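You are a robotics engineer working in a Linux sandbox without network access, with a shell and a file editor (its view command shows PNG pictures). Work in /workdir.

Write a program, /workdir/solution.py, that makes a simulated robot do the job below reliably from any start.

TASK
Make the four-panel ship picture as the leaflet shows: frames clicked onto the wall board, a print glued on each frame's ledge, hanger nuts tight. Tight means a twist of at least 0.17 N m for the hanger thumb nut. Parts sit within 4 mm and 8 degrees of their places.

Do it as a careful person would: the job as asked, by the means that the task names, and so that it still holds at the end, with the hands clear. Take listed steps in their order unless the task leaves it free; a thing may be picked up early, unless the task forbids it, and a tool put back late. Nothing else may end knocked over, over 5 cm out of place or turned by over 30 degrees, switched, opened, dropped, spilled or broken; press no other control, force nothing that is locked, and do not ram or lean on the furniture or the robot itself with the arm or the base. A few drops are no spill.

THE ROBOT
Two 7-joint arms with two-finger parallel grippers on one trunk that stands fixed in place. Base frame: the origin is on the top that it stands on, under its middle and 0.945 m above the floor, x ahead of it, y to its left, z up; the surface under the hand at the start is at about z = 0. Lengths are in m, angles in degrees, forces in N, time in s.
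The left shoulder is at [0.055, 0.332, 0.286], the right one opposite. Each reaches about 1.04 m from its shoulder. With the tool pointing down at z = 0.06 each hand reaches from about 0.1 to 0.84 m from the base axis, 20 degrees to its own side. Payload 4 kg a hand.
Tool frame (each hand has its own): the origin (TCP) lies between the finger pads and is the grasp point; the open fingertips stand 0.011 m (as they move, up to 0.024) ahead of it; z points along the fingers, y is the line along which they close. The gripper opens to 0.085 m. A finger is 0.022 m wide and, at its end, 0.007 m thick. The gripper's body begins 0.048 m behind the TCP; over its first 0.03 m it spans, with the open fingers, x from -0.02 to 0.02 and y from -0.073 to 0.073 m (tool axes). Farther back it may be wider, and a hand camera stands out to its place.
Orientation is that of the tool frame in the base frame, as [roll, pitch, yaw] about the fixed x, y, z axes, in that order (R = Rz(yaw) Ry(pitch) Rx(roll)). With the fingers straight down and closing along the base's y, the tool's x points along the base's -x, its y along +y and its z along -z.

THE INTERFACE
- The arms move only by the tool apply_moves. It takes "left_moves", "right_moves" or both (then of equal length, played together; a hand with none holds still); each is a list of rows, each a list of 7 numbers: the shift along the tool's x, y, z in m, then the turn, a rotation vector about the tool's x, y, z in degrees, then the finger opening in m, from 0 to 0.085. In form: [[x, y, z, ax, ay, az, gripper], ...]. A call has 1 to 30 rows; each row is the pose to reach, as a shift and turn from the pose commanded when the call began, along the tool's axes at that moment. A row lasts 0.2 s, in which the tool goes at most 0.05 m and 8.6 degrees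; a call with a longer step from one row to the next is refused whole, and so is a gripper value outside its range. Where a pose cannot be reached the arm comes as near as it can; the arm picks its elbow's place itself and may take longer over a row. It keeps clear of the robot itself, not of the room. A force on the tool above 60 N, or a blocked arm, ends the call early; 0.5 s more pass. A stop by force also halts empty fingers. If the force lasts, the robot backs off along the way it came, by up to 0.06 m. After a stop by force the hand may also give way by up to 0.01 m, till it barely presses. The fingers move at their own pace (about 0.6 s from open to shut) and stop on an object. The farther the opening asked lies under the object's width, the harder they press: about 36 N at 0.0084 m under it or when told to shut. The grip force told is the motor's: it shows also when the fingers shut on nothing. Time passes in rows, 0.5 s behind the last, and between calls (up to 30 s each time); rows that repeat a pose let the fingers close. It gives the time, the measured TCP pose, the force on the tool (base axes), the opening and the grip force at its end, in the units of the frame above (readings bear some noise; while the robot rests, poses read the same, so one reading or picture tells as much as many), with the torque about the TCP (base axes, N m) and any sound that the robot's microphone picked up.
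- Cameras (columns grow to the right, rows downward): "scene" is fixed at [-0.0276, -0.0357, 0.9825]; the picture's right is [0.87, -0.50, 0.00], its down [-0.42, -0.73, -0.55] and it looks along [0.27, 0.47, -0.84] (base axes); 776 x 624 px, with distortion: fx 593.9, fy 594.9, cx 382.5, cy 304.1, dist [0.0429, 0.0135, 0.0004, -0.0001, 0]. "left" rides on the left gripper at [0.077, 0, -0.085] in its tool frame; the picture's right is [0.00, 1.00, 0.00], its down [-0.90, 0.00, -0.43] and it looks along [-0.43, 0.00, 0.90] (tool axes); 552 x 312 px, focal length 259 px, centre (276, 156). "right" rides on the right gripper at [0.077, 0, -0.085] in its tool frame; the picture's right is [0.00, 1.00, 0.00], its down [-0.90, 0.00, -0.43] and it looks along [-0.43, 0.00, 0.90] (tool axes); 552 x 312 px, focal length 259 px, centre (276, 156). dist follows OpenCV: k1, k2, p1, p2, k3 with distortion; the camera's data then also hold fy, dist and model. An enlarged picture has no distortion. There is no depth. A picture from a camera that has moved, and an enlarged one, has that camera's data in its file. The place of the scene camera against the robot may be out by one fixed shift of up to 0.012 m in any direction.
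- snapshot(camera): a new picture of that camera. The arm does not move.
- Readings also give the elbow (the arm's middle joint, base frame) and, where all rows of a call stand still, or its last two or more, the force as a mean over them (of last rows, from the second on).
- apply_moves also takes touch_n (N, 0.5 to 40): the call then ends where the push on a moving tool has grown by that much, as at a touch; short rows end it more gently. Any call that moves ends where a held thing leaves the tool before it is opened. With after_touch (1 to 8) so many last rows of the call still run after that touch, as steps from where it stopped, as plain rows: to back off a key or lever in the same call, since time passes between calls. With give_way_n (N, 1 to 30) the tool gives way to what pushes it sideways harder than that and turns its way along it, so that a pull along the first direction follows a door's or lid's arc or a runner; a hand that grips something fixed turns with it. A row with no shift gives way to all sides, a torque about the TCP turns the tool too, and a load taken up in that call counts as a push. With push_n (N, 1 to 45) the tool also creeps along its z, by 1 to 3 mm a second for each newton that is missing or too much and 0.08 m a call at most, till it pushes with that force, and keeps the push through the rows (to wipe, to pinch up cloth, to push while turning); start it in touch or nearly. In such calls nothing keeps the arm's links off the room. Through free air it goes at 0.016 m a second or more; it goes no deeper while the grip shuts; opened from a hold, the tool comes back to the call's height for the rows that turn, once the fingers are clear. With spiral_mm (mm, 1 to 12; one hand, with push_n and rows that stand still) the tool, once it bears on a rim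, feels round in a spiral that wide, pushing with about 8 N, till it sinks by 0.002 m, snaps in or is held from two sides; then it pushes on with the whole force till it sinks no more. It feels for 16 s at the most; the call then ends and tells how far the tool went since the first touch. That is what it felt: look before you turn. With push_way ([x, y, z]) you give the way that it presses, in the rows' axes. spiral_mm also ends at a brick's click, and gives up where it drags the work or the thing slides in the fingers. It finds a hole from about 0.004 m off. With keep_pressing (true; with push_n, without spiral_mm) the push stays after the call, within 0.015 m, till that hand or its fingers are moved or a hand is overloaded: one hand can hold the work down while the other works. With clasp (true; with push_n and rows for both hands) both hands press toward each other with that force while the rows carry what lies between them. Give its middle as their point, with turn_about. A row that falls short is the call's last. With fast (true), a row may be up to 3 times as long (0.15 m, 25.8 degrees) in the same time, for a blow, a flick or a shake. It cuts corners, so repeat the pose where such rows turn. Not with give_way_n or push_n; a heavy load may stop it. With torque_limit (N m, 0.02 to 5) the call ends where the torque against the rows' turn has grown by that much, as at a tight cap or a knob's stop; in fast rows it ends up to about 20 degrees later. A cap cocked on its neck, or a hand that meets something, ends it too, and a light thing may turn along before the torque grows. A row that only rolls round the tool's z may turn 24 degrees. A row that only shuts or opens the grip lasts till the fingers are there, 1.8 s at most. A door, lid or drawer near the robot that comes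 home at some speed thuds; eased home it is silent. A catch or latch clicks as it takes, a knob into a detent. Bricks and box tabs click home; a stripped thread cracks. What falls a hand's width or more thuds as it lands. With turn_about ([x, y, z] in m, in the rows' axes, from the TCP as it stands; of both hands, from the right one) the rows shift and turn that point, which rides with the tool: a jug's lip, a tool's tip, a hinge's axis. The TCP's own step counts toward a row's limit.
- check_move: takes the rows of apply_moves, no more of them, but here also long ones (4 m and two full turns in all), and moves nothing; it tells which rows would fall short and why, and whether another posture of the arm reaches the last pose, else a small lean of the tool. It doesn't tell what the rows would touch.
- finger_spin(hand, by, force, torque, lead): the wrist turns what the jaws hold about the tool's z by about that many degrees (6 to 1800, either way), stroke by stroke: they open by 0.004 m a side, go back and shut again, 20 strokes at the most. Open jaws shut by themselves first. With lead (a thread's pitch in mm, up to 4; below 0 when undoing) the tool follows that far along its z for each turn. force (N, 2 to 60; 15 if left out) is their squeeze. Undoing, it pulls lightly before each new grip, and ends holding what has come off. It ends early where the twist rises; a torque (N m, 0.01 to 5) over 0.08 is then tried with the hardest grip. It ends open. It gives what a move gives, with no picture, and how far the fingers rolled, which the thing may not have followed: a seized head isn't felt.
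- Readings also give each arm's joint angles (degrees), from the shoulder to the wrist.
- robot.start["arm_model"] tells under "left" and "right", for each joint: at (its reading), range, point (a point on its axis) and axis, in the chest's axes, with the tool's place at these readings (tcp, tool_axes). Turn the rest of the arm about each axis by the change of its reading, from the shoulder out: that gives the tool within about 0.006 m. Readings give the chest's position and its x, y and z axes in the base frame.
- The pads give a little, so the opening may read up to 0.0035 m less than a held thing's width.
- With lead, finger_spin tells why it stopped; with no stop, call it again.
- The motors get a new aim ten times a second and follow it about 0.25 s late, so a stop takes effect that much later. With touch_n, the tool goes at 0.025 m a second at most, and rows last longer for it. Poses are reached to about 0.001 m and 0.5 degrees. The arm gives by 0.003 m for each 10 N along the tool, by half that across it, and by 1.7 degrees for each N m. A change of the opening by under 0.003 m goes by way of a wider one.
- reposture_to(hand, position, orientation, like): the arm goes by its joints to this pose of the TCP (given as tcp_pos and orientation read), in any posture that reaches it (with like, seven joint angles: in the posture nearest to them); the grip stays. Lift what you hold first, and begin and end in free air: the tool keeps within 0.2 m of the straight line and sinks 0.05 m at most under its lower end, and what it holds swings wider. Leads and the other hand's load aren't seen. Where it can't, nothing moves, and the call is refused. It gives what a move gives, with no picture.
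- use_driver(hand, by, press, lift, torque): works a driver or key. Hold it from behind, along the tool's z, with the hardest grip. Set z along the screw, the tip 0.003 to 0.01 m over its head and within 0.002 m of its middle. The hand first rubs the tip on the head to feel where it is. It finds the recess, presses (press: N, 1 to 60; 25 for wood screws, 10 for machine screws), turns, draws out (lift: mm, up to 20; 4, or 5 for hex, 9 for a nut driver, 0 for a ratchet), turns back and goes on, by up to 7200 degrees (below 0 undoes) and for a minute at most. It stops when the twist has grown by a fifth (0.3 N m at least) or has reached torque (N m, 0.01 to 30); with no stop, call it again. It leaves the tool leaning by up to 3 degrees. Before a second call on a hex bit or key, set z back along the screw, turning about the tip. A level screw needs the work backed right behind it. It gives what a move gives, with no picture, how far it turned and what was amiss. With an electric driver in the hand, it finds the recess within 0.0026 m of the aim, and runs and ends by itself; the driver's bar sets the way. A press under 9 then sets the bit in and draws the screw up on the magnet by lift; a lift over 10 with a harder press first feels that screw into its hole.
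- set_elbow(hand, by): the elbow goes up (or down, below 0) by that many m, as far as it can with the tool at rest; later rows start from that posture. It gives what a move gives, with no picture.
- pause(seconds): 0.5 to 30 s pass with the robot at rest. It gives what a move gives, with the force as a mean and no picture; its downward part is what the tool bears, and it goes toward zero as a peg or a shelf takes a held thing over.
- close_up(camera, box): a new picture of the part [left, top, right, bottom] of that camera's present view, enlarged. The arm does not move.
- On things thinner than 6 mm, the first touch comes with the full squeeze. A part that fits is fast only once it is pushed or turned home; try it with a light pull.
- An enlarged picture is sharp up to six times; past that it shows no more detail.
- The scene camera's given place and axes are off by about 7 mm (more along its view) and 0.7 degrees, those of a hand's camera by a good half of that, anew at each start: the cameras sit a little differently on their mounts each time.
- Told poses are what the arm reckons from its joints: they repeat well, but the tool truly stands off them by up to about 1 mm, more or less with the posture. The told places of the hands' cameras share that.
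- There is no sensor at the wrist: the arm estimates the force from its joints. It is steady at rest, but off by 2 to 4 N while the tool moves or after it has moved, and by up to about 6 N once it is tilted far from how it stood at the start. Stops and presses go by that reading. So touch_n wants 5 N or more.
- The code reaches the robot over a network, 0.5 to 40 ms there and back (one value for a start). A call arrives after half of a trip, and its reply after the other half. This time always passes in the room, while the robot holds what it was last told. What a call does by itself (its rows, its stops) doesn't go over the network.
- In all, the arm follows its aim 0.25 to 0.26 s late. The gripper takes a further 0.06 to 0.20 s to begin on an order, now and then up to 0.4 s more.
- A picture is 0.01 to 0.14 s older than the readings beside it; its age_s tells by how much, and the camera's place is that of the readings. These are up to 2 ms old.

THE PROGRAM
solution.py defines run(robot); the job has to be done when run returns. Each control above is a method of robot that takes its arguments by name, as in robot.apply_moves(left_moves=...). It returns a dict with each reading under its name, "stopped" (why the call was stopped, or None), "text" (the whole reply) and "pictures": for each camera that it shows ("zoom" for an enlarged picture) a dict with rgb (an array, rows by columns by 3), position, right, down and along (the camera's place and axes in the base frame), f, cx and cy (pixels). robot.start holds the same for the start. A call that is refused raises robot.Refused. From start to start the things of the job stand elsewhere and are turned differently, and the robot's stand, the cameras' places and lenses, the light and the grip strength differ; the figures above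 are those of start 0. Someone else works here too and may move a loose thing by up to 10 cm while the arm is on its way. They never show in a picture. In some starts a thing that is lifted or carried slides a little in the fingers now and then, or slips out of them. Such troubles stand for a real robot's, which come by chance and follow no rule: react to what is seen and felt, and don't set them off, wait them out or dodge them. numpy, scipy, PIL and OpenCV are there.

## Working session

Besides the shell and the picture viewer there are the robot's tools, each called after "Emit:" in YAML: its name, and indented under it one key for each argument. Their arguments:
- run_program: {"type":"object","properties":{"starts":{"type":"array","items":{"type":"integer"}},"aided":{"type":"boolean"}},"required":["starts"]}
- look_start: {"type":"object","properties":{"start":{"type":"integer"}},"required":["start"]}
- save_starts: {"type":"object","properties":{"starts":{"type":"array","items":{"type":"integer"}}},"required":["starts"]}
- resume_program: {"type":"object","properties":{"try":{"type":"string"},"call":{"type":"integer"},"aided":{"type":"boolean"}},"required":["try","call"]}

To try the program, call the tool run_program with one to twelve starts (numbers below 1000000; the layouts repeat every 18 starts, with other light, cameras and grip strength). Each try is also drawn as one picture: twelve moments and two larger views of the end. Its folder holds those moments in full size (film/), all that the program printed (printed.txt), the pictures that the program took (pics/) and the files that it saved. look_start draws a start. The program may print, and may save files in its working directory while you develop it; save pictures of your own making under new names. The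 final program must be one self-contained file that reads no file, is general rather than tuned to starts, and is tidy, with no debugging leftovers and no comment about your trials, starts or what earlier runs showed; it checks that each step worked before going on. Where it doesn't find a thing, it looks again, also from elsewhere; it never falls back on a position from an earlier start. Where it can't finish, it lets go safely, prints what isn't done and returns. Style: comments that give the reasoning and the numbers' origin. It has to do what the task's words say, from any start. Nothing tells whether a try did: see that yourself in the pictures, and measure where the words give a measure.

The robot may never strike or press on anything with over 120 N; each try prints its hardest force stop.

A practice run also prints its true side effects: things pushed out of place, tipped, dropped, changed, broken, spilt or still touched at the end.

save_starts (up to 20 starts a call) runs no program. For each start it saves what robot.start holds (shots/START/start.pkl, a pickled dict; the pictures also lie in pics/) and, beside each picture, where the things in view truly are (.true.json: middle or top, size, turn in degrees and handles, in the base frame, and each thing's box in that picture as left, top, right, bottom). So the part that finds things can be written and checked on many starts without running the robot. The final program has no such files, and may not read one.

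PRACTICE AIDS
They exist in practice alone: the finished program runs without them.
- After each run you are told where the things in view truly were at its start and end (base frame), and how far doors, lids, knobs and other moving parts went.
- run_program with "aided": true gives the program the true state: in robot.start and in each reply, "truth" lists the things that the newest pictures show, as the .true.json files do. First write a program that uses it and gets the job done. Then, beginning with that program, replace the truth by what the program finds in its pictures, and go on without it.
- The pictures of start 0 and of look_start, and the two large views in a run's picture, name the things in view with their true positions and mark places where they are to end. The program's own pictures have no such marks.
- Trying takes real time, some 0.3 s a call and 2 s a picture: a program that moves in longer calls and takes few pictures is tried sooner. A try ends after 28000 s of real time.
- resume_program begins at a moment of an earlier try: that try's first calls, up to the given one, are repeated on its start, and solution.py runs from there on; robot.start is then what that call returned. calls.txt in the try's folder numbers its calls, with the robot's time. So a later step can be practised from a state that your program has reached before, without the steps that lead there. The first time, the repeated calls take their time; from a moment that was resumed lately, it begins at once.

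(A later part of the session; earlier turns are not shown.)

```bash
cd /workdir && ls && wc -l src/*.py && cat dev/mk.sh && cat dev/ed.py && cat src/70_job.py
```

```text
dev
pics
runs
shots
solution.py
src
src_bak_035
src_bak_037
src_bak_038
start0
v
    95 src/10_head.py
   188 src/15_parts.py
   188 src/20_kin.py
   240 src/30_arm.py
   299 src/40_vision.py
   299 src/50_scout.py
   220 src/60_move.py
   495 src/70_job.py
  2024 total
#!/bin/bash
# mk.sh [experiment.py] : program + debugging + experiment -> solution.py
cd /workdir; cat src/[0-9]*.py dev/dbg.py dev/dbg2.py "$@" > solution.py; python3 -c "import ast;ast.parse(open('solution.py').read())"
def sub(f,a,b,n=1):
    import glob
    f=glob.glob('/workdir/src/%s*.py'%f)[0] if f.isdigit() else f
    s=open(f).read(); assert a in s,(f,a); open(f,'w').write(s.replace(a,b,n))
def cut(f,a,z,b):
    "replace from a up to (not including) z"
    import glob
    f=glob.glob('/workdir/src/%s*.py'%f)[0] if f.isdigit() else f
    s=open(f).read(); i=s.index(a); j=s.index(z,i+len(a)) if z else len(s); open(f,'w').write(s[:i]+b+s[j:])


# ---------------------------------------------------------------- the job

TRIES = 8  # for each step
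# How a part goes on the board: its y there, the height of its middle and its choice of turns; the height of what
# then lies under the fingers; from how far above the part is pushed home, and how hard; how far off it may look.
Seat = namedtuple("Seat", "y height turns floor clear force slack")
SEATS = {
    # The clips give way at about 10 N.
    FRAME: Seat(SLOT_Y, 0.025, (0, 180), 0.014, 0.012, 18, 0),
    # The fingers come down on the frame's rim; from there the print sinks to the ledge.
    PRINT: Seat(SLOT_Y, 0.0338, (0,), 0.036, 0.008, 6, 0.008),
    # The middle hole, 4 mm off the hanger's middle, goes over the stud, the small one over the pin.
    HANGER: Seat(STUD_Y + 0.004, 0.016, (0,), 0.014, 0.022, 6, 0.0045),
    # The nut slides over the stud's tip till it meets the thread, 6 mm above the hanger.
    NUT: Seat(STUD_Y, 0.031, range(0, 360, 30), 0.018, 0.012, 6, 0.0045),
}
# Where a part does not go home, it is offered again this far off: its chamfers catch within 1.5 mm.
NUDGES = 0.0012 * np.array([[0, 0], [0, 0], [1, 0], [-1, 0], [0, 1], [0, -1]])
# The bottle is taken by its side, and glue comes out with the nozzle down; a second hand takes it by the foot.
FOOT_GRIP = Grip(0.038, 0.06, 0.0325, shift(z=-0.0505) @ turn("z", (90, -90)), np.zeros(2), True)
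SIDE_GRIP = GRIPS[BOTTLE][0]._replace(poses=SIDE[None])
NOZZLE = 0.113  # ahead of the TCP in the foot grip
DABS = list(itertools.product((-0.0265, 0.0265), (-0.045, 0, 0.045)))  # on a frame's long ledges
NUT_TURNS = 6  # the thread's pitch is 1 mm


def on_board(x, y, height):
    """Pose in the board's frame; height counts from the bench."""
    return shift(x, y, height - BOARD.size[2] / 2)


def framed(slots):
    """The board with frames on it: they hide much of it, but their edges serve as well."""
    frames = [(rectangle(0.073, 0.148, x, SLOT_Y), 0.0345, 0.014) for x in slots]
    rims = [(rectangle(0.061, 0.136, x, SLOT_Y)[::-1], 0.036, None) for x in slots]
    return Kind(BOARD.name, BOARD.size, 360, wooden, BOARD.loops + frames, rims, faintest=0.025, blur=0.01)


class Job(Mover):
    def __init__(self, robot):
        super().__init__(robot)
        self.scene = robot.start["pictures"]["scene"]
        self.board = None
        self.glued = set()
        self.parts = {}  # (kind, x on the board): the part fitted there

    def steps(self):
        """(what, how, ...) in the leaflet's order."""
        steps = [("look the bench over", self.survey)]
        steps += [("click on frame %d" % (i + 1), self.mount, FRAME, x) for i, x in enumerate(SLOTS)]
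        steps += [("glue the ledges", self.glue), ("put the glue back", self.put_bottle_back)]
        for name, x in zip(PRINTS, SLOTS):
            steps += [("lay the " + name, self.mount, PRINT, x, name), ("press the " + name, self.press_print, x)]
        steps += [("put on hanger %d" % (i + 1), self.mount, HANGER, x) for i, x in enumerate(STUDS)]
        for i, x in enumerate(STUDS):
            steps += [("put on nut %d" % (i + 1), self.mount, NUT, x), ("tighten nut %d" % (i + 1), self.tighten, x)]
        return steps + [("leave the glue in its place", self.put_bottle_back)]

    def attempt(self, what, how, *args):
        crowded = False
        for tried in range(TRIES):
            try:
                if tried:
                    self.recover()
                if crowded:
                    self.move_bottle_away()
                how(*args)
                return True
            except Exception as trouble:  # also a refused call, or a fit that finds nothing to work on
                print("%s: %s" % (what, trouble))
                crowded = isinstance(trouble, OutOfReach) and not crowded
        return False

    def recover(self):
        """Empties both hands and takes them up from the work."""
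        for arm in self.arms:
            arm.line(rest=3)
            if arm.held is not None and not arm.holds(arm.hold):
                thing, arm.held = arm.held, None
                thing.pose, thing.doubtful = arm.pose @ thing.pose, True
                thing.pose = flat(*thing.pose[:2, 3], thing.size[2] / 2, yaw_of(thing.pose))
                self.room.things.append(thing)
            if arm.held is None and arm.squeeze > 3:
                arm.grip(min(arm.opening + 0.01, OPEN))
            if arm.held is None and arm.pose[2, 3] < 0.09:
                arm.back_off()
        for arm in self.arms:
            if arm.held is not None and arm.held.kind is BOTTLE:
                self.stand_bottle(arm)
            elif arm.held is not None:
                self.put_aside(arm)

    def survey(self):
        self.scout.survey(self.scene)
        self.board = next(thing for thing in self.room.things if thing.kind is BOARD)

    # ------------------------------------------------------------ putting parts on the board

    def see_board(self):
        """Measures the board anew, with an empty hand: each click and each turn shifts it a little."""
        board = self.board
        arm, _ = self.scout.look(board.pose[:3, 3], 0.36)
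        view = arm.picture(board.kind, board.pose)
        over = self.room.over(board, board.pose)
        _, pose, share, _ = best_of(view.locate(board, board.pose, reach, SLIDING, over) for reach in (0.003, 0.008))
        if share > CLEAR and board not in self.scout.lost:
            board.pose = pose
        elif not self.scout.seek(board):
            raise Trouble("the wall board is not to be seen")
        for part, place in self.fitted.items():
            part.pose = board.pose @ place

    def board_from(self, arm):
        """The board's pose as it shows from close by, which shares the arm's error.

        The hand's load hides much, so what is known of the board's place counts a good deal.
        """
        board = self.board
        _, pose, share, _ = arm.picture().locate(board, board.pose, 0.001, SLIDING / 10, self.room.over(board, board.pose))
        return pose if share > CLEAR else board.pose

    def board_by_mark(self, arm, kind, x):
        """The board's pose going by the very thing that a part is to go on, at x along it.

        That thing has its own play. The hand is still empty, and stands where it will bring the part: there
        camera and arm err alike for both.
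        """
        stud = Thing(STUD, self.board.pose @ on_board(x, STUD_Y, BOARD.size[2] + STUD.size[2] / 2))
        mark = {FRAME: self.board, PRINT: self.parts.get((FRAME, x)), HANGER: stud, NUT: self.parts.get((HANGER, x))}[kind]
        view = arm.picture(mark.kind, mark.pose)
        _, pose, share, _ = view.locate(mark, mark.pose, 0.005, SLIDING, self.room.over(mark, mark.pose))
        return pose @ inverse(mark.pose) @ self.board.pose if share > 0.45 else self.board.pose

    def see_load(self, arm):
        """Measures how the held part sits. Its height and lean are only believed if it has clearly slid."""
        part = arm.held
        view = arm.picture(part.kind, arm.pose @ part.pose)
        view.load, guess = [], view.tool @ part.pose
        pads = part.pose[[0, 2, 1], :3]  # it slides in the plane of the pads
        near = view.locate(part, guess, 0.003, plane=pads)
        far = view.locate(part, guess, min(0.015, part.kind.radius / 3), plane=pads)
        far = view.locate(part, far.pose, 0.003, plane=pads)
        matches, pose, share, _ = near if near.merit > 0.88 * far.merit else far
        if share < SURE:
            raise Trouble("the %s does not show in the fingers" % part.name)
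        change = inverse(guess) @ pose
        lean, sunk = rotvec_of(change) @ pads[2], change[2, 3]
        lean *= abs(np.radians(lean)) * part.kind.radius > 0.0025
        sunk *= abs(sunk) * part.kind.radius > 0.1 * 0.00125  # 0.1 from the camera, its outline then seems 1.25 mm off
        pose = guess @ nudge(np.r_[change[:2, 3], sunk, lean * pads[2]])
        part.pose = inverse(view.tool) @ adjust(matches, pose, SLIDING)

    def offer(self, part, places):
        """Brings a part to one of its places on the board and pushes it down there; gives the arm."""
        seat = SEATS[part.kind]
        plan = self.make_ready(part, self.board.pose @ places)
        costs, joints = self.landings(plan.arm, part, plan.grip, plan.pose, self.board.pose @ places)
        arm, place, hover = plan.arm, places[costs.argmin()], joints[costs.argmin()]
        arm.other.park()
        arm.grip(plan.grip.wide)
        arm.travel(hover)
        board = self.board_by_mark(arm, part.kind, place[0, 3])
        self.pick(part, plan).travel(hover)

        def home():
            """A frame is heard to click. Any other part that is caught stands 4 mm high or more."""
            return "snap" in arm.text if part.kind is FRAME else arm.pose[2, 3] - tool[2, 3] < 0.0028

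        for nudge_by in NUDGES:
            self.see_load(arm)
            tool = shift(*nudge_by) @ board @ place @ inverse(part.pose)
            tool[2, 3] += max(seat.floor - fingertips(tool, arm.hold.width)[:, 2].min(), 0)
            arm.creep(shift(z=seat.clear) @ tool)
            arm.true_up(shift(z=seat.clear) @ tool)
            arm.creep(shift(z=-seat.clear - 0.006) @ arm.aim, seat.force, GENTLE)
            for search in ({}, {"spiral_mm": 3}):  # straight at first: a part that has caught would drag the board round
                if not home() and part.kind is not PRINT:
                    arm.press(seat.force + 2, rest=5, **search)
            if home():
                return arm
            arm.line(LIFT @ tool)
        raise Trouble("the %s does not go home" % part.name)

    def sits(self, part, place):
        """Whether the part was seen in that place. It may be lower, as a nut is once it has been turned."""
        miss = inverse(self.board.pose @ place) @ part.pose
        return (norm([*miss[:2, 3], max(miss[2, 3], 0)]) < SEATS[part.kind].slack and tilt_of(miss) < 10
                and (part.kind is NUT or abs(yaw_of(miss)) < 8))

    def count_in(self, part, place):
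        self.fitted[part], self.parts[part.kind, place[0, 3]] = place, part
        part.pose = self.board.pose @ place
        if part.kind is FRAME:
            part.kind = MOUNTED_FRAME
            self.board.kind = framed([x for kind, x in self.parts if kind is FRAME])

    def mount(self, kind, x, name=None):
        """Puts a part on the board, at x along it, and looks whether it stays there when it is let go."""
        if (kind, x) in self.parts:
            return
        places = on_board(x, SEATS[kind].y, SEATS[kind].height) @ turn("z", SEATS[kind].turns)
        self.see_board()
        part = self.choose(kind, self.board.pose @ places[0], name)
        if part.kind is PRINT_BACK or kind is NUT and tilt_of(part.pose) > 55:
            self.tip_over(part)
            raise Trouble("the %s had to be turned over" % part.name)
        if not self.sits(part, places[0]):
            arm = self.offer(part, places)
            self.release(arm, arm.hold.width + 0.005)  # between two frames there is no room for more
            if kind is FRAME:  # its click has told that it sits
                self.count_in(part, places[0])
                arm.back_off()
                return
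            arm.back_off()
            part.pose = self.board.pose @ places[0]
            if not (self.scout.inspect(part) and self.sits(part, places[0])):
                part.doubtful = True
                raise Trouble("the %s does not sit in its place" % part.name)
        self.count_in(part, places[0])

    def tip_over(self, part):
        """Stands a part that lies wrongly aslant on its end, so that it falls the right way.

        That rights a print that lay on its face, and a nut that was on edge. An upturned nut first gets on edge.
        """
        kind, side, turns = (NUT, np.eye(4), range(0, 360, 30)) if part.kind is NUT else (PRINT, DOWN, (0, 180))
        lean, falls_to = (65, 0) if kind is PRINT else (25, 0) if tilt_of(part.pose) < 135 else (100, 90)
        places = np.concatenate([spot @ turn("z", each) for spot in self.spots(part, part.pose)[:2] for each in turns])
        end = shift(0, *-part.size[1:] / 2)
        leaning, fallen = (np.concatenate([places @ end @ turn("x", angle) @ inverse(end) @ turn("z", each) for each in turns])
                           for angle in (lean, falls_to))
        chosen = self.set_down(self.pick(part, self.plan(part, part.pose, leaning @ side, False)), leaning @ side)
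        part.kind, part.pose, part.doubtful = kind, fallen[chosen], True

    def feel(self, part, opening, y=0.0):
        """Sets the fingertips on a part's top, at y along it. Gives the arm, and by how much the top is too high."""
        grip = pinch(part.kind, (opening,) * 3, part.size[2], range(0, 360, 30), (y,), 48)
        tools, plans = part.pose @ grip.poses, []
        for arm in self.arms:
            costs, joints = arm.postures(np.stack([LIFT @ tools, tools], 1), opening,
                                         skip=[self.board, *self.fitted, arm.other])
            costs += grip.costs + arm.other.cost_of_parking
            plans.append(Plan(costs.min(), arm, grip, tools[costs.argmin()], joints[costs.argmin()]))
        cost, arm, _, tool, joints = min(plans, key=lambda plan: plan.cost)
        if not np.isfinite(cost):
            raise OutOfReach("the %s is out of reach" % part.name)
        arm.other.park()
        arm.travel(joints)
        arm.line(shift(z=0.012) @ tool, opening)
        arm.creep(shift(z=-0.006) @ tool, 6, GENTLE)
        return arm, arm.pose[2, 3] - tool[2, 3]

    def press_print(self, x):
        """Presses both ends of a print onto its glue. Where it is caught on the rim, it lies 4 mm higher."""
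        part = self.parts[PRINT, x]
        for y in (-0.038, 0.038):
            arm, high = self.feel(part, 0.036, y)
            if high > 0.002:
                arm.lift()
                self.ease_in(part, self.parts[FRAME, x])
                raise Trouble("the %s lay %.1f mm high" % (part.name, 1000 * high))
            arm.press(10, rest=5)
            arm.lift()

    def ease_in(self, part, frame):
        """Draws a print to the middle of its frame under a light push, then to and fro till it drops in.

        It has 1.5 mm of room all round, and the arm swallows about 2 mm of each stroke.
        """
        self.see_board()
        seat = part.pose
        arm, _ = self.scout.look(seat[:3, 3], 0.2)
        view = arm.picture(frame.kind, frame.pose)
        lies = view.locate(part, seat, 0.005).pose
        middle = view.locate(frame, frame.pose, 0.003, SLIDING, [Thing(PRINT, lies @ shift(z=0.002))]).pose
        error = flat(*middle[:2, 3], 0, yaw_of(seat) + wrap(yaw_of(middle) - yaw_of(seat), 180)) @ inverse(
            flat(*lies[:2, 3], 0, yaw_of(lies)))
        arm, _ = self.feel(part, 0.036)
        centred = error @ arm.aim
        for along in (seat[:3, 0], seat[:3, 1]):
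            for stroke in (0.004, -0.004, 0):
                arm.press(5, shift(0, 0, arm.aim[2, 3] - centred[2, 3]) @ shift(*stroke * along) @ centred)
        arm.lift()

    def turning_plan(self, nut):
        """How the nut is best turned, in strokes as long as wrist and room allow; and their length."""
        grip, plans = NUT_GRIP, []
        for arm, stroke in itertools.product(self.arms, (150, 120, 90, 60)):
            tools = nut.pose @ turn("z", np.arange(0, -stroke - 1, -15)) @ grip.poses[:, None]
            costs, joints = arm.postures(np.concatenate([LIFT @ tools[:, :1], tools], 1), grip.wide,
                                         skip=[self.board, *self.fitted, arm.other])
            costs += grip.costs + arm.other.cost_of_parking + 2000 / stroke
            plans.append((Plan(costs.min(), arm, grip, grip.poses[costs.argmin()], joints[costs.argmin()]), stroke))
        return min(plans, key=lambda plan: plan[0].cost)

    def tighten(self, x):
        """Runs the nut down, then turns on with the hardest grip till the pads slip on it.

        The arm's reading of the twist errs by more than the 0.17 N m that is asked for, but slipping can be
        felt: the nut's corners then force the fingers open by up to 1.8 mm. That takes 0.3 N m or more.
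        """
        self.mount(NUT, x)
        self.see_board()
        nut = self.parts[NUT, x]
        seat = nut.pose
        if not (self.scout.inspect(nut) and self.sits(nut, self.fitted[nut])):
            nut.doubtful = True
            del self.parts[NUT, x], self.fitted[nut]
            raise Trouble("the nut is not on its stud")
        nut.pose = flat(*nut.pose[:2, 3], 0.018 + NUT.size[2] / 2, yaw_of(seat))  # where it ends, on the hanger
        (cost, arm, grip, pose, joints), stroke = self.turning_plan(nut)
        if not np.isfinite(cost):
            raise OutOfReach("no hand can turn the nut")
        arm.other.park()
        arm.grip(grip.wide)
        arm.travel(joints)
        if arm.creep(nut.pose @ pose) > 0.002:
            raise Trouble("the fingers met something by the nut")

        def sweep(angles):
            """Clockwise about the stud, and down with its pitch. Gives the fingers' opening at the end."""
            if arm.through([nut.pose @ flat(0, 0, -angle / 360000, -angle) @ pose for angle in angles]):
                raise Trouble("the hand was stopped by the nut")
            return arm.opening

        angles, slipped = np.linspace(0, stroke, stroke // 8 + 2), False
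        for turned in np.arange(0, NUT_TURNS + 3, stroke / 360):
            nearly_down = turned + stroke / 360 > NUT_TURNS - 0.3
            arm.grip(grip.shut if nearly_down else grip.width - 0.006)
            if not arm.holds(grip):
                raise Trouble("the nut is not between the fingers")
            least = arm.opening
            for steps in angles[1:, None] if nearly_down else [angles[1:]]:
                least = min(least, sweep(steps))
                slipped = nearly_down and arm.opening > least + 0.0007  # two steps of the reading
                if slipped:
                    break
            arm.grip(grip.wide)
            if slipped:
                break
            sweep(angles[-2::-1])
        else:
            raise Trouble("the nut does not get tight")
        arm.lift()
        arm, high = self.feel(nut, 0.01)
        arm.lift()
        if high > 0.002:
            raise Trouble("the nut is stuck %.1f mm over the hanger" % (1000 * high))

    # ------------------------------------------------------------ gluing

    def hand_over(self, giver, grip):
        """The other hand takes the bottle in that grip, in free air between the arms; the nozzle points sideways."""
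        bottle, taker, far = giver.held, giver.other, shift(z=-0.13)
        outward = np.sign((taker if grip is SIDE_GRIP else giver).chain.foot[1])
        meetings = np.array([shift(x, y, z) @ turn("z", outward * bearing) @ turn("y", dip) @ turn("z", roll)
                             for x, y, z, bearing, dip, roll in itertools.product(
                                 (0.3, 0.38), (-0.05, 0.05), (0.25, 0.35), (60, 90, 120), (90, 115), (140, 180, 220))])
        tools = meetings @ inverse(bottle.pose)
        costs, giving = giver.postures(np.stack([tools, tools @ far], 1), grip.wide, skip=[taker])
        plans = []
        for pose in grip.poses:
            tools = meetings @ pose
            more, taking = taker.postures(np.stack([tools @ far, tools], 1), grip.wide, skip=[giver])
            best = (costs + more).argmin()
            plans.append((costs[best] + more[best], pose, giving[best], taking[best]))
        cost, pose, giving, taking = min(plans, key=lambda plan: plan[0])
        if not np.isfinite(cost):
            raise Trouble("the hands find no place to meet")
        giver.travel(giving)
        taker.grip(grip.wide)
        taker.travel(taking)
        taker.line(giver.pose @ bottle.pose @ pose @ shift(z=-0.05))
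        if taker.creep(giver.pose @ bottle.pose @ pose, 8) < 0.003:
            taker.grip(grip.shut)
        if not taker.holds(grip):
            taker.grip(grip.wide)
            taker.line(taker.aim @ far)
            taker.park()
            raise Trouble("the %s hand did not get the bottle" % taker.side)
        taker.held, taker.hold, bottle.pose, giver.held = bottle, grip, inverse(pose), None
        giver.grip(giver.hold.wide)
        giver.line(giver.aim @ far)
        giver.park()

    def nozzle_plan(self, arm, x):
        """How the arm best holds the nozzle to a frame's ledges: pose is that of the tool at the frame's middle.

        The fingers centre the bottle along the line that they close along, so that should cross the ledge.
        """
        choices = list(itertools.product(range(0, 360, 45), (0, 15, -15, 30, -30)))
        poses = np.array([turn("z", b) @ turn("y", tilt) @ shift(z=NOZZLE) @ DOWN for b, tilt in choices])
        points = [on_board(x, SLOT_Y, 0.09)] + [on_board(x + u, SLOT_Y + v, 0.031) for u, v in DABS]
        costs, joints = arm.postures(self.board.pose @ points @ poses[:, None], FOOT_GRIP.width, skip=[arm.other])
        costs += [10 * abs(np.cos(np.radians(b))) + 2 * TILT_COST * tilt ** 2 for b, tilt in choices]
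        return Plan(costs.min(), arm, FOOT_GRIP, poses[costs.argmin()], joints[costs.argmin()])

    def glue(self):
        bottle = self.standing_bottle()
        self.see_board()
        plans = [self.plan(bottle, bottle.pose, [bottle.pose], arms=[arm.other]) for arm in self.arms]
        costs = [plan.cost + sum(self.nozzle_plan(arm, x).cost for x in SLOTS) for arm, plan in zip(self.arms, plans)]
        if not np.isfinite(min(costs)):
            raise Trouble("the glue cannot be brought to the frames")
        arm, plan = self.arms[np.argmin(costs)], plans[np.argmin(costs)]
        bottle.pose = bottle.pose @ plan.pose @ inverse(SIDE)  # it is round: count its turn from the grip
        self.hand_over(self.pick(bottle, plan._replace(pose=SIDE)), FOOT_GRIP)
        for x in SLOTS:
            if x not in self.glued:
                self.dab(arm, x)
                self.glued.add(x)

    def dab(self, arm, x):
        """The nozzle leaves a dab wherever it touches; each touch also tells how far it stands out."""
        plan = self.nozzle_plan(arm, x)
        arm.travel(plan.joints)
        board = self.board_from(arm)
        tools = [board @ on_board(x + u, SLOT_Y + v, 0.031) @ plan.pose for u, v in DABS]
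        tools.sort(key=lambda tool: -tool[:3, 3] @ tool[:3, 0])  # toward the camera's side first
        out, clear = 0.0, 0.02
        for tool in tools:
            arm.line(tool @ shift(z=-clear - out))
            if not arm.creep(tool @ shift(z=0.009 - out), 5, GENTLE):  # no farther: the board lies 17 mm lower
                raise Trouble("the nozzle missed the ledge")
            out, clear = max((inverse(arm.pose) @ tool)[2, 3], -0.007), 0.012
            arm.line(tool @ shift(z=-clear - out))
        arm.line(LIFT @ (tools[-1] + tools[-2]) / 2)
        frame = board @ on_board(x, SLOT_Y, 0.025)
        if arm.picture(FRAME, frame).dabs(frame) < 2:  # the bottle hides the others
            raise Trouble("no glue shows on the ledge")

    def bottle_places(self, bottle):
        """Where it belongs, in all its turns. Until it is first taken up, that is where it is."""
        home = self.origins.get(BOTTLE, bottle.pose)
        return flat(*home[:2, 3], BOTTLE.size[2] / 2, yaw_of(home)) @ SPINS

    def stand_bottle(self, arm):
        if arm.hold is FOOT_GRIP:
            self.hand_over(arm, SIDE_GRIP)
            arm = arm.other
        bottle, places = arm.held, self.bottle_places(arm.held)
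        as_it_was = np.isfinite(self.landings(arm, bottle, arm.hold, inverse(bottle.pose), places[:1])[0][0])
        self.set_down(arm, places[:1] if as_it_was else places)
        bottle.doubtful = True

    def standing_bottle(self):
        """The bottle. If it has fallen over or is away from its place, it is first stood up there."""
        for _ in range(3):
            bottle = self.choose(BOTTLE, self.board.pose)
            places = self.bottle_places(bottle)
            if tilt_of(bottle.pose) < 15 and gap(bottle.pose, places[0]) < 0.03:
                return bottle
            plan = self.plan(bottle, bottle.pose, places, False)
            if np.isfinite(plan.cost):
                self.stand_bottle(self.pick(bottle, plan))
                continue
            # No grip serves for that as it lies: it is first laid where a print would have room.
            places = np.concatenate(self.spots(Thing(PRINT, bottle.pose), places[0])[:3]) @ shift(z=0.0165)
            places = np.concatenate([places @ turn("x", side) @ spin for side in (90, -90) for spin in SPINS])
            self.set_down(self.pick(bottle, self.plan(bottle, bottle.pose, places, False)), places)
            bottle.doubtful = True
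        raise Trouble("the bottle does not stay in its place")

    def move_bottle_away(self):
        """The bottle alone is tall enough to bar a hand's way. It can wait where it is farthest from the work."""
        bottle = self.choose(BOTTLE, self.board.pose)
        work = [thing for thing in self.room.things if thing.kind in SEATS or thing is self.board]
        places = [bottle.pose] + [spot[0] for spot in self.spots(bottle, bottle.pose)]
        places = [place for place in places if np.isfinite(self.plan(bottle, bottle.pose, place @ SPINS).cost)]
        place = max(places, default=bottle.pose, key=lambda place: min(0.15, *(to_box(place[:3, 3], t.pose, t.size) for t in work)))
        if place is not bottle.pose:
            self.set_down(self.pick(bottle, self.plan(bottle, bottle.pose, place @ SPINS)), place @ SPINS)
            bottle.doubtful = True

    def put_bottle_back(self):
        for arm in self.arms:
            if arm.held is not None:
                self.stand_bottle(arm)
        self.standing_bottle()

    def clear_hands(self):
        self.recover()
        for arm in self.arms:
            arm.park()


def run(robot):
    job = Job(robot)
    steps = job.steps()
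    while steps and job.attempt(*steps[0]):
        steps.pop(0)
    job.attempt("clear the hands", job.clear_hands)
    print("Not done: " + "; ".join(step[0] for step in steps) if steps else "The ship picture is finished.")
```

```bash
cd /workdir && cat src/40_vision.py && cat dev/t_print.py && cat dev/t_print_v.py
```

```text
# ---------------------------------------------------------------- reading pictures

def nudge(step):
    """Pose of a shift and a rotation vector, six numbers."""
    return pose_of(step[:3], cv2.Rodrigues(np.radians(step[3:]))[0])


def level_axes(pose):
    """A thing's own axes as rows, the most upright one last."""
    return np.roll(np.eye(3), np.abs(pose[2, :3]).argmax() + 1, 1)


# How far a fit may be expected to change a pose: shifts along and turns about those axes.
SLIDING = np.array([0.01, 0.01, 0, 0, 0, 10])
RESTING = np.array([0.01, 0.01, 0.001, 2, 2, 10])  # the camera's own error is allowed for
LOOSE = np.array([0.01, 0.01, 0.01, 10, 10, 10])


def finger_boxes(tool, opening):
    """Boxes (pose, size) round the pads and their links, with 3 mm to spare."""
    half, tip = opening / 2, tip_ahead(opening)
    return [(tool @ shift(0, side * y, z), size) for side in (1, -1) for y, z, size in (
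        (half + 0.005, tip - 0.025, (0.028, 0.015, 0.056)), (half + 0.022, tip - 0.065, (0.04, 0.055, 0.06)))]


class Match:
    """Points on a thing's edges, and the lines in one picture that they were found on."""

    def __init__(self, view, points, weights, pixels, across, scale):
        self.view, self.points, self.weights, self.pixels, self.across = view, points, weights, pixels, across
        self.scale = scale  # pixels a metre

    def misses(self, pose, mount=None):
        return ((self.view.pixels(carry(pose, self.points), mount) - self.pixels) * self.across).sum(1)

    def errors(self, pose, mount=None):
        """Weighted misses, less what is let off.

        The arm's own error shifts a whole picture by some 0.3 mm, and by as much a thing seems to swell or
        shrink, as the light picks out the one or the other edge of its chamfers.
        """
        errors = self.misses(pose, mount) * self.weights
        slopes = np.c_[self.across, np.ones(len(errors))] * self.weights[:, None] * 0.0003 * self.scale
        slip = np.linalg.solve(slopes.T @ slopes + np.eye(3), slopes.T @ errors)
        return np.r_[errors - slopes @ slip, slip]


# share is that of the thing's edges that were found at the pose; merit also weighs how strong they are.
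Fit = namedtuple("Fit", "matches pose share merit", defaults=([], None, 0.0, 0.0))


def best_of(fits):
    return max(fits, key=lambda fit: fit.merit, default=Fit())


def adjust(matches, pose, freedom):
    """The pose near the given one that fits the matches best."""
    def errors(step):
        moved = pose @ nudge(step * freedom)
        return np.concatenate([step] + [m.errors(moved) for m in matches])

    return pose @ nudge(least_squares(errors, np.zeros(6), method="lm").x * freedom)


class View:
    """A picture of a hand camera."""

    def __init__(self, picture, arm):
        self.rgb = picture["rgb"].astype(np.float32)
        axes = Rotation.from_matrix(np.column_stack([picture[k] for k in ("right", "down", "along")]))
        self.told = pose_of(picture["position"], axes.as_matrix())
        self.focal, self.centre = picture["f"], np.array([picture["cx"], picture["cy"]]) - 0.5
        self.arm, self.tool = arm, self.told @ inverse(CAMERA)
        self.fingers = finger_boxes(self.tool, arm.opening)
        self.load = [] if arm.held is None else [(self.tool @ arm.held.pose, arm.held.size + 0.006)]

    @property
    def eye(self):
        return (self.told @ self.arm.mount)[:3, 3]

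    def pixels(self, points, mount=None):
        seen = carry(inverse(self.told @ (self.arm.mount if mount is None else mount)), points)
        return self.centre + self.focal * seen[..., :2] / np.maximum(seen[..., 2:], 1e-3)

    def sample(self, image, pixels):
        pixels = pixels.astype(np.float32)
        return cv2.remap(image, pixels[..., 0], pixels[..., 1], cv2.INTER_LINEAR, borderMode=cv2.BORDER_REPLICATE)

    def shows(self, points, things=()):
        """Whether points are in the picture, and hidden neither by the hand nor by the things."""
        pixels = self.pixels(points)
        shown = ((pixels > 2) & (pixels < np.array(self.rgb.shape[1::-1]) - 3)).all(-1)
        for pose, size in self.fingers + self.load + [(t.pose, t.size - 0.001) for t in things]:
            eye = carry(inverse(pose), self.eye)
            way = carry(inverse(pose), points) - eye + 1e-9
            a, b = ((side * np.array(size) / 2 - eye) / way for side in (-1, 1))
            shown &= np.maximum(np.minimum(a, b).max(-1), 0) > np.minimum(np.maximum(a, b).min(-1), 1)
        return shown

    def colours(self, points):
        """Red - green, green - blue and brightness at points, all against the bench's colour."""
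        rgb = (self.sample(self.rgb, self.pixels(points)) + 4) / self.arm.tint
        bright = rgb.mean(-1)
        return (rgb[..., 0] - rgb[..., 1]) / bright, (rgb[..., 1] - rgb[..., 2]) / bright, bright

    def plan(self, z, step, things=()):
        """A level grid of points over the bench, and which of them show something else than the things."""
        x, y = np.meshgrid(np.arange(-0.08, 0.66, step), self.eye[1] + np.arange(-0.4, 0.4, step))
        points = np.dstack([x, y, np.full(x.shape, z)])
        return points, self.shows(self.eye + (points - self.eye) * self.eye[2] / (self.eye[2] - z), things)

    def bench_colour(self):
        """The commonest hue at the bench's height is the bench's own."""
        points, shown = self.plan(0, 0.008)
        rgb = self.sample(self.rgb, self.pixels(points))[shown] + 4
        hue = np.diff(np.log(rgb))
        count = (norm(hue[:, None] - hue[None, ::11]) < 0.03).sum(0)
        return np.median(rgb[norm(hue - hue[::11][count.argmax()]) < 0.04], 0)

    def candidates(self, kind, things):
        """(contrast, pose) wherever a patch of the kind's shape and colour stands out, best first."""
        step = np.clip(kind.radius / 20, 0.0016, 0.005)
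        points, shown = self.plan(kind.rests_at + kind.loops[0][1], step, things)
        rating = kind.colour(*self.colours(points))
        rating = np.where(shown, rating, np.median(rating[shown])).astype(np.float32)
        half = int((kind.radius + 0.012) / step) + 1
        rating = cv2.copyMakeBorder(rating, *[half] * 4, cv2.BORDER_CONSTANT, value=float(np.median(rating)))
        yaws = np.arange(0, kind.period, np.clip(np.degrees(1.2 * step / kind.radius), 1.5, 15))
        contrast = []
        for yaw in yaws:
            patch, around = np.zeros((2, 2 * half + 1, 2 * half + 1), np.uint8)
            for i, (corners, _, _) in sorted(enumerate(kind.loops), key=lambda l: -np.ptp(l[1][0])):
                outline = np.int32((corners @ turn("z", yaw)[:2, :2].T / step + half) * 16)
                cv2.fillPoly(patch, [outline], int(i == 0), shift=4)
            around = cv2.dilate(patch, np.ones((3, 3)), iterations=int(0.008 / step) + 1) - patch
            contrast.append(cv2.matchTemplate(rating, np.float32(patch / patch.sum() - around / around.sum()), cv2.TM_CCORR))
        best = np.max(contrast, 0)
        peaks = np.argwhere((best == ndimage.maximum_filter(best, int(kind.size[:2].min() / step))) & (best > 0.3))
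        return sorted(((best[i, j], flat(*points[i, j, :2], kind.rests_at + kind.size[2] / 2,
                                         yaws[np.argmax([c[i, j] for c in contrast])]))
                       for i, j in peaks), key=lambda c: -c[0])

    def edges(self, kind, pose, things):
        """Points, directions and worth of the thing's edges that show, in its own frame."""
        edges = kind.edges(carry(inverse(pose), self.eye), self.focal)
        shown = self.shows(carry(pose, edges[0]), things)
        return [each[shown] for each in edges]

    def profiles(self, kind, pose, reach, things):
        """Samples across the thing's visible edges, as far as reach to each side.

        Gives the edge points as a Match, the offsets in pixels and the contrast at each of them.
        """
        points, tangents, worth = self.edges(kind, pose, things)
        if len(points) < 12:
            raise Trouble("the %s is not in sight" % kind.name)
        pixels = self.pixels(carry(pose, points))
        along = self.pixels(carry(pose, points + 1e-4 * tangents)) - pixels
        across = along[:, ::-1] * [1, -1] / norm(along)[:, None]
        scale = self.focal / np.median(norm(carry(pose, points) - self.eye))
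        step = max(reach * scale / 15, 0.25)
        blur = max(min(step, kind.blur * scale), 0.8)
        fine = int(np.ceil(step / blur))  # samples a step; the strongest around a step stands for it
        offsets = np.arange(-15 * fine, 15 * fine + 1) * step / fine
        colours = self.sample(cv2.GaussianBlur(self.rgb, (0, 0), blur),
                              pixels[:, None] + offsets[:, None] * across[:, None])
        colours = ndimage.gaussian_filter1d(colours, 0.5 / step, axis=1, mode="nearest") if step < 1 else colours
        contrast = norm(np.gradient(colours, step / fine / blur, axis=1)) / (colours.mean((1, 2))[:, None] + 40)
        contrast = ndimage.maximum_filter1d(contrast, int(1.5 * fine) | 1, axis=1)
        return Match(self, points, worth, pixels, across, scale), offsets[::fine], contrast[:, ::fine]

    def search(self, kind, pose, reach, freedom, things, plane, rivals):
        """Tries all shifts and turns within reach, which does not get caught on single wrong edges.

        It runs along the first two rows of plane, in the thing's frame, and about the third; or else in the
        level and in depth. Gives the best pose, and up to so many rivals: a frame's rim and ledge also fit
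        fairly well on one another.
        """
        sight, deep = carry(inverse(pose), self.eye), plane is None and freedom[:3].min() > RESTING[2]
        axes = level_axes(pose) if plane is None else plane
        steps = np.c_[np.vstack([axes[:2], 0 * UP, 3 * sight / norm(sight)]),
                      np.outer([0, 0, np.degrees(1 / kind.radius), 0], axes[2])] * (freedom > 0) * reach / 9
        grid = np.array(list(itertools.product(range(-9, 10), range(-9, 10), range(-5, 6),
                                               range(-3, 4) if deep else [0])), np.float32)
        match, offsets, contrast = self.profiles(kind, pose, 1.5 * reach, things)
        few = np.arange(0, len(contrast), len(contrast) // 150 + 1)
        slopes = np.float32([match.misses(pose @ nudge(s))[few] for s in steps] / (offsets[1] - offsets[0]))
        index = np.clip(np.rint(grid @ slopes).astype(np.int32) + 15, 0, 30)
        score = np.tanh(contrast / 0.08)[few, index] @ np.sqrt(match.weights[few]) * (1 - 0.002 * norm(grid))
        poses, enough = [], 0.88 * score.max()
        while len(poses) < rivals + 1 and score.max() >= enough:
            best = grid[score.argmax()]
            poses.append(pose @ nudge(best @ steps))
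            score[norm((grid - best)[:, :2] @ steps[:2, :3]) < max(0.003, reach / 3)] = -1
        if reach / 3 < max(0.001, 1.5 / match.scale):
            return poses
        return [self.search(kind, pose, reach / 3, freedom, things, plane, 0)[0] for pose in poses]

    def refine(self, kind, pose, freedom, things):
        """Each point goes to the clearest edge close by, and outliers count less and less."""
        for reach in (0.004, 0.002, 0.001, 0.0005):
            match, offsets, contrast = self.profiles(kind, pose, reach, things)
            left, middle, right = contrast[:, :-2], contrast[:, 1:-1], contrast[:, 2:]
            clear = np.tanh(middle / 0.07) * (middle > left) * (middle >= right)
            near = 1 / (1 + (4 * offsets[1:-1] / offsets[-1]) ** 2)
            at = np.arange(len(clear)), (clear * near).argmax(1)
            bend = np.minimum(left - 2 * middle + right, -1e-9)[at]
            found = offsets[1:-1][at[1]] + (offsets[1] - offsets[0]) * np.clip((left - right)[at] / bend / 2, -1, 1)
            match.pixels = match.pixels + found[:, None] * match.across
            # Neighbouring points err together: a picture counts as 30 of them, each good to half a pixel.
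            worth = match.weights
            match.weights = worth * clear[at] * near[at[1]] * 2 * np.sqrt(30 / max(worth.sum(), 60))
            pose = adjust([match], pose, freedom)
        close = np.abs(match.misses(pose)) < max(1.25, 0.00025 * match.scale)  # the chamfers leave that much doubt
        good = close & (clear[at] > 0) & (middle[at] > kind.faintest)
        # Short edges tell as much as long ones: a point counts the less, the more others run the same way.
        worth = worth / ((match.across @ match.across.T) ** 2 @ worth + 0.05 * worth.sum())
        return Fit([match], pose, *np.average([good, good * np.tanh(middle[at] / 0.15)], 1, worth))

    def match(self, kind, pose, reach, freedom=LOOSE, things=(), plane=None):
        """The Fit of a thing's edges, within reach of where the pose has them."""
        freedom = (freedom.reshape(2, 3) @ level_axes(pose)).ravel()
        freedom[5] *= not isinstance(kind, Round)  # its turn does not show
        guesses = self.search(kind, pose, reach, freedom, things, plane, 2)
        return best_of(self.refine(kind, guess, freedom, things) for guess in guesses)

    @cached_property
    def features(self):
        """Pixels that can be told again in other pictures, and their looks."""
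        grey = cv2.cvtColor(np.uint8(255 * (self.rgb / 255) ** 0.6), cv2.COLOR_RGB2GRAY)  # the prints are dark
        keys, looks = cv2.SIFT_create(contrastThreshold=0.015, enable_precise_upscale=True).detectAndCompute(grey, None)
        return np.reshape([key.pt for key in keys], (-1, 2)), looks if keys else np.zeros((0, 128), np.float32)

    def marks(self, pose):
        """The features on the print that lies there, as points in its own frame, and their looks."""
        pixels, looks = self.features
        camera = inverse(pose) @ self.told @ self.arm.mount
        rays = np.c_[pixels - self.centre, np.full(len(pixels), self.focal)] @ camera[:3, :3].T
        points = camera[:3, 3] + rays * (PRINT.size[2] / 2 - camera[2, 3]) / rays[:, 2:]
        on_it = (np.abs(points[:, :2]) < PRINT.size[:2] / 2 - 0.003).all(1) & self.shows(carry(pose, points))
        return points[on_it], looks[on_it]

    def trace(self, marks):
        """Finds a print by the marks of its picture, however it lies. Gives the match and the pose."""
        pixels, looks = self.features
        pairs = [(points[best.queryIdx], pixels[best.trainIdx])
                 for points, known in marks if len(points) and len(pixels) > 1
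                 for best, second in cv2.BFMatcher().knnMatch(known, looks, 2) if best.distance < 0.8 * second.distance]
        if len(pairs) < 10:
            raise Trouble("the print's picture does not show")
        points, pixels = (np.array(each) for each in zip(*pairs))
        mapping, agree = cv2.findHomography(points[:, :2], pixels, cv2.RANSAC, 2.5, maxIters=10000)
        agree = [] if mapping is None else agree.ravel() > 0
        points, pixels = points[agree], pixels[agree]
        if len(np.unique(np.rint(pixels / 4), axis=0)) < 8:
            raise Trouble("too little of the print's picture shows")
        _, axis, place = cv2.solvePnP(points, (pixels - self.centre) / self.focal, np.eye(3), None, flags=cv2.SOLVEPNP_SQPNP)
        pose = self.told @ self.arm.mount @ pose_of(place.ravel(), cv2.Rodrigues(axis)[0])
        # A point is as good as two edges that cross; like these, all of them count as 30.
        match = Match(self, points.repeat(2, 0), np.full(2 * len(points), np.sqrt(30 / max(len(points), 30))),
                      pixels.repeat(2, 0), np.tile(np.eye(2), (len(points), 1)), self.focal / norm(place.ravel()))
        if np.abs(match.misses(pose)).mean() > 1.5:
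            raise Trouble("the print's marks do not agree")
        return match, pose

    def locate(self, thing, pose, reach, freedom=LOOSE, things=(), plane=None):
        """Like match, but a print whose picture is known is found by that, and what is out of sight fits nothing."""
        try:
            if not thing.traceable:
                return self.match(thing.kind, pose, reach, freedom, things, plane)
            marks, pose = self.trace(thing.marks)
            matches = [marks] + self.match(thing.kind, pose, 0.001, LOOSE / 10, things).matches
            return Fit(matches, adjust(matches, pose, LOOSE), 1.0, 1.0)
        except Trouble:
            return Fit(pose=pose)

    def motif(self, pose):
        """Which print lies there, and its pose with y to the sky, which is smoother and darker than the sea."""
        x, y = np.meshgrid(np.linspace(-0.025, 0.025, 13), np.linspace(-0.06, 0.06, 30))
        red, yellow, bright = self.colours(carry(pose, np.dstack([x, y, np.full(x.shape, 0.0025)])))
        red, blue = red * bright, -yellow * bright  # glare adds white, which leaves these as they are
        surf = np.abs(np.diff(bright, 2, axis=0)) * bright[1:-1]
        if surf[:10].mean() < surf[-10:].mean():
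            pose, blue = pose @ turn("z", 180), blue[::-1]
        # The ship covers 34 % of the stern print and 12 % of the bow print. The middle of the wave print
        # is as blue as its sky, that of the rock print a third as blue.
        sky = np.median(blue[19:])
        ship, grey = (red > 0.3 * sky).mean(), np.median(blue[10:17]) < 0.7 * sky
        return ("stern" if ship > 0.22 else "bow" if ship > 0.05 else "rock" if grey else "wave") + " print", pose

    def dabs(self, pose):
        """How many white dabs show on the long ledges of the frame that lies there."""
        x, y = np.meshgrid((-0.0265, 0.0265), np.arange(-0.066, 0.066, 0.001))
        points = carry(pose, np.dstack([x, y, np.full(x.shape, 0.008)]))
        bright = self.colours(points)[2]
        white = (bright - ndimage.grey_opening(bright, (16, 1)) > 0.25) & self.shows(points)
        return ndimage.label(ndimage.binary_opening(white, np.ones((4, 1))), [[0, 1, 0]] * 3)[1]
import sys; A=sys.argv[1:]; sys.argv=['','035']
exec(open('/workdir/dev/k.py').read().split("if __name__")[0])
import os,re,multiprocessing as mp
def cases():
    for f in sorted(glob.glob('/workdir/runs/03[789]*/log.txt')+glob.glob('/workdir/runs/04*/log.txt')):
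        L=open(f,errors='ignore').read().split('\n')
        for i,l in enumerate(L):
            if re.match(r'    ~inspect \w+ print from \[.*, 2[01]\] True',l) and 'close_up' in L[i-1] and 'start122' not in f: yield os.path.dirname(f),int(re.search(r'#(\d+)',L[i-1])[1])
exec(open('/workdir/dev/t_print_v.py').read())
def one(c):
    v=view(*c); g=v.k['pose']; u=min([u for u in v.k['truth'] if u['name'].endswith(' print')],key=lambda u:norm(u['centre']-g[:3,3])); T=flat(*u['centre'],u['yaw'])
    rng=np.random.default_rng(c[1]); G=[g]+[g@shift(rng.uniform(-.002,.002),y) for y in(-.004,.004)]; out=[]
    for f in V:
        r=[]
        for g2 in G:
            x=f(v,g2); p=Scout.settle(Thing(PRINT,g2),x.matches,x.pose); r.append([*((inverse(T)@p)[:2,3]*1e3),x.share,x.merit])
        out.append(r)
    return out
if __name__=='__main__':
    cv2.setNumThreads(1); C=list(cases())
    with mp.Pool(2) as P: R=np.array(P.map(one,C))
    for i,f in enumerate(V):
        e=R[:,i].reshape(-1,4); d=np.hypot(*e[:,:2].T); print(f.__name__,'rms',np.sqrt((e[:,:2]**2).mean(0)).round(2).tolist(),'bad',(d>4.2).sum(),'of',len(e),'share',np.percentile(e[:,2],[0,1,5,50]).round(2))
    for c,r in zip(C,R):
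        if np.hypot(r[...,0],r[...,1]).max()>4.2: print(os.path.basename(c[0]),c[1],*[x[np.abs(x[:,1]).argmax(),1:].round(2).tolist() for x in r])
import inspect,textwrap
_src=open('/workdir/src/40_vision.py').read(); _a=_src.index('    def profiles'); _body=textwrap.dedent(_src[_a:_src.index('    def search')])
_body=_body.replace("    contrast = ndimage.maximum_filter1d","""    if MODE[0]:
        blue = (colours[..., 2] - colours[..., 0]) / (colours.mean(-1) + 20)
        contrast = MODE[0] * np.tanh(contrast / 0.1) + MODE[1]*np.maximum(SIGN*np.gradient(blue, step / fine / blur, axis=1), 0)
    contrast = ndimage.maximum_filter1d""")
exec(_body); View.profiles=profiles; MODE=[0,0]; SIGN=1
def go(v,g,r,n):
    f=RESTING; return best_of(v.refine(PRINT,p,f,()) for p in v.search(PRINT,g,r,f,(),None,n))
def mk(a,b,s=1):
    def f(v,g):
        global SIGN
        MODE[:]=a,b; SIGN=s; return go(v,g,.01,2)
    f.__name__='m%s_%s_%s'%(a,b,s); return f
V=[mk(.04,1),mk(.04,1,-1),mk(.03,.6),mk(.03,.6,-1)]
```

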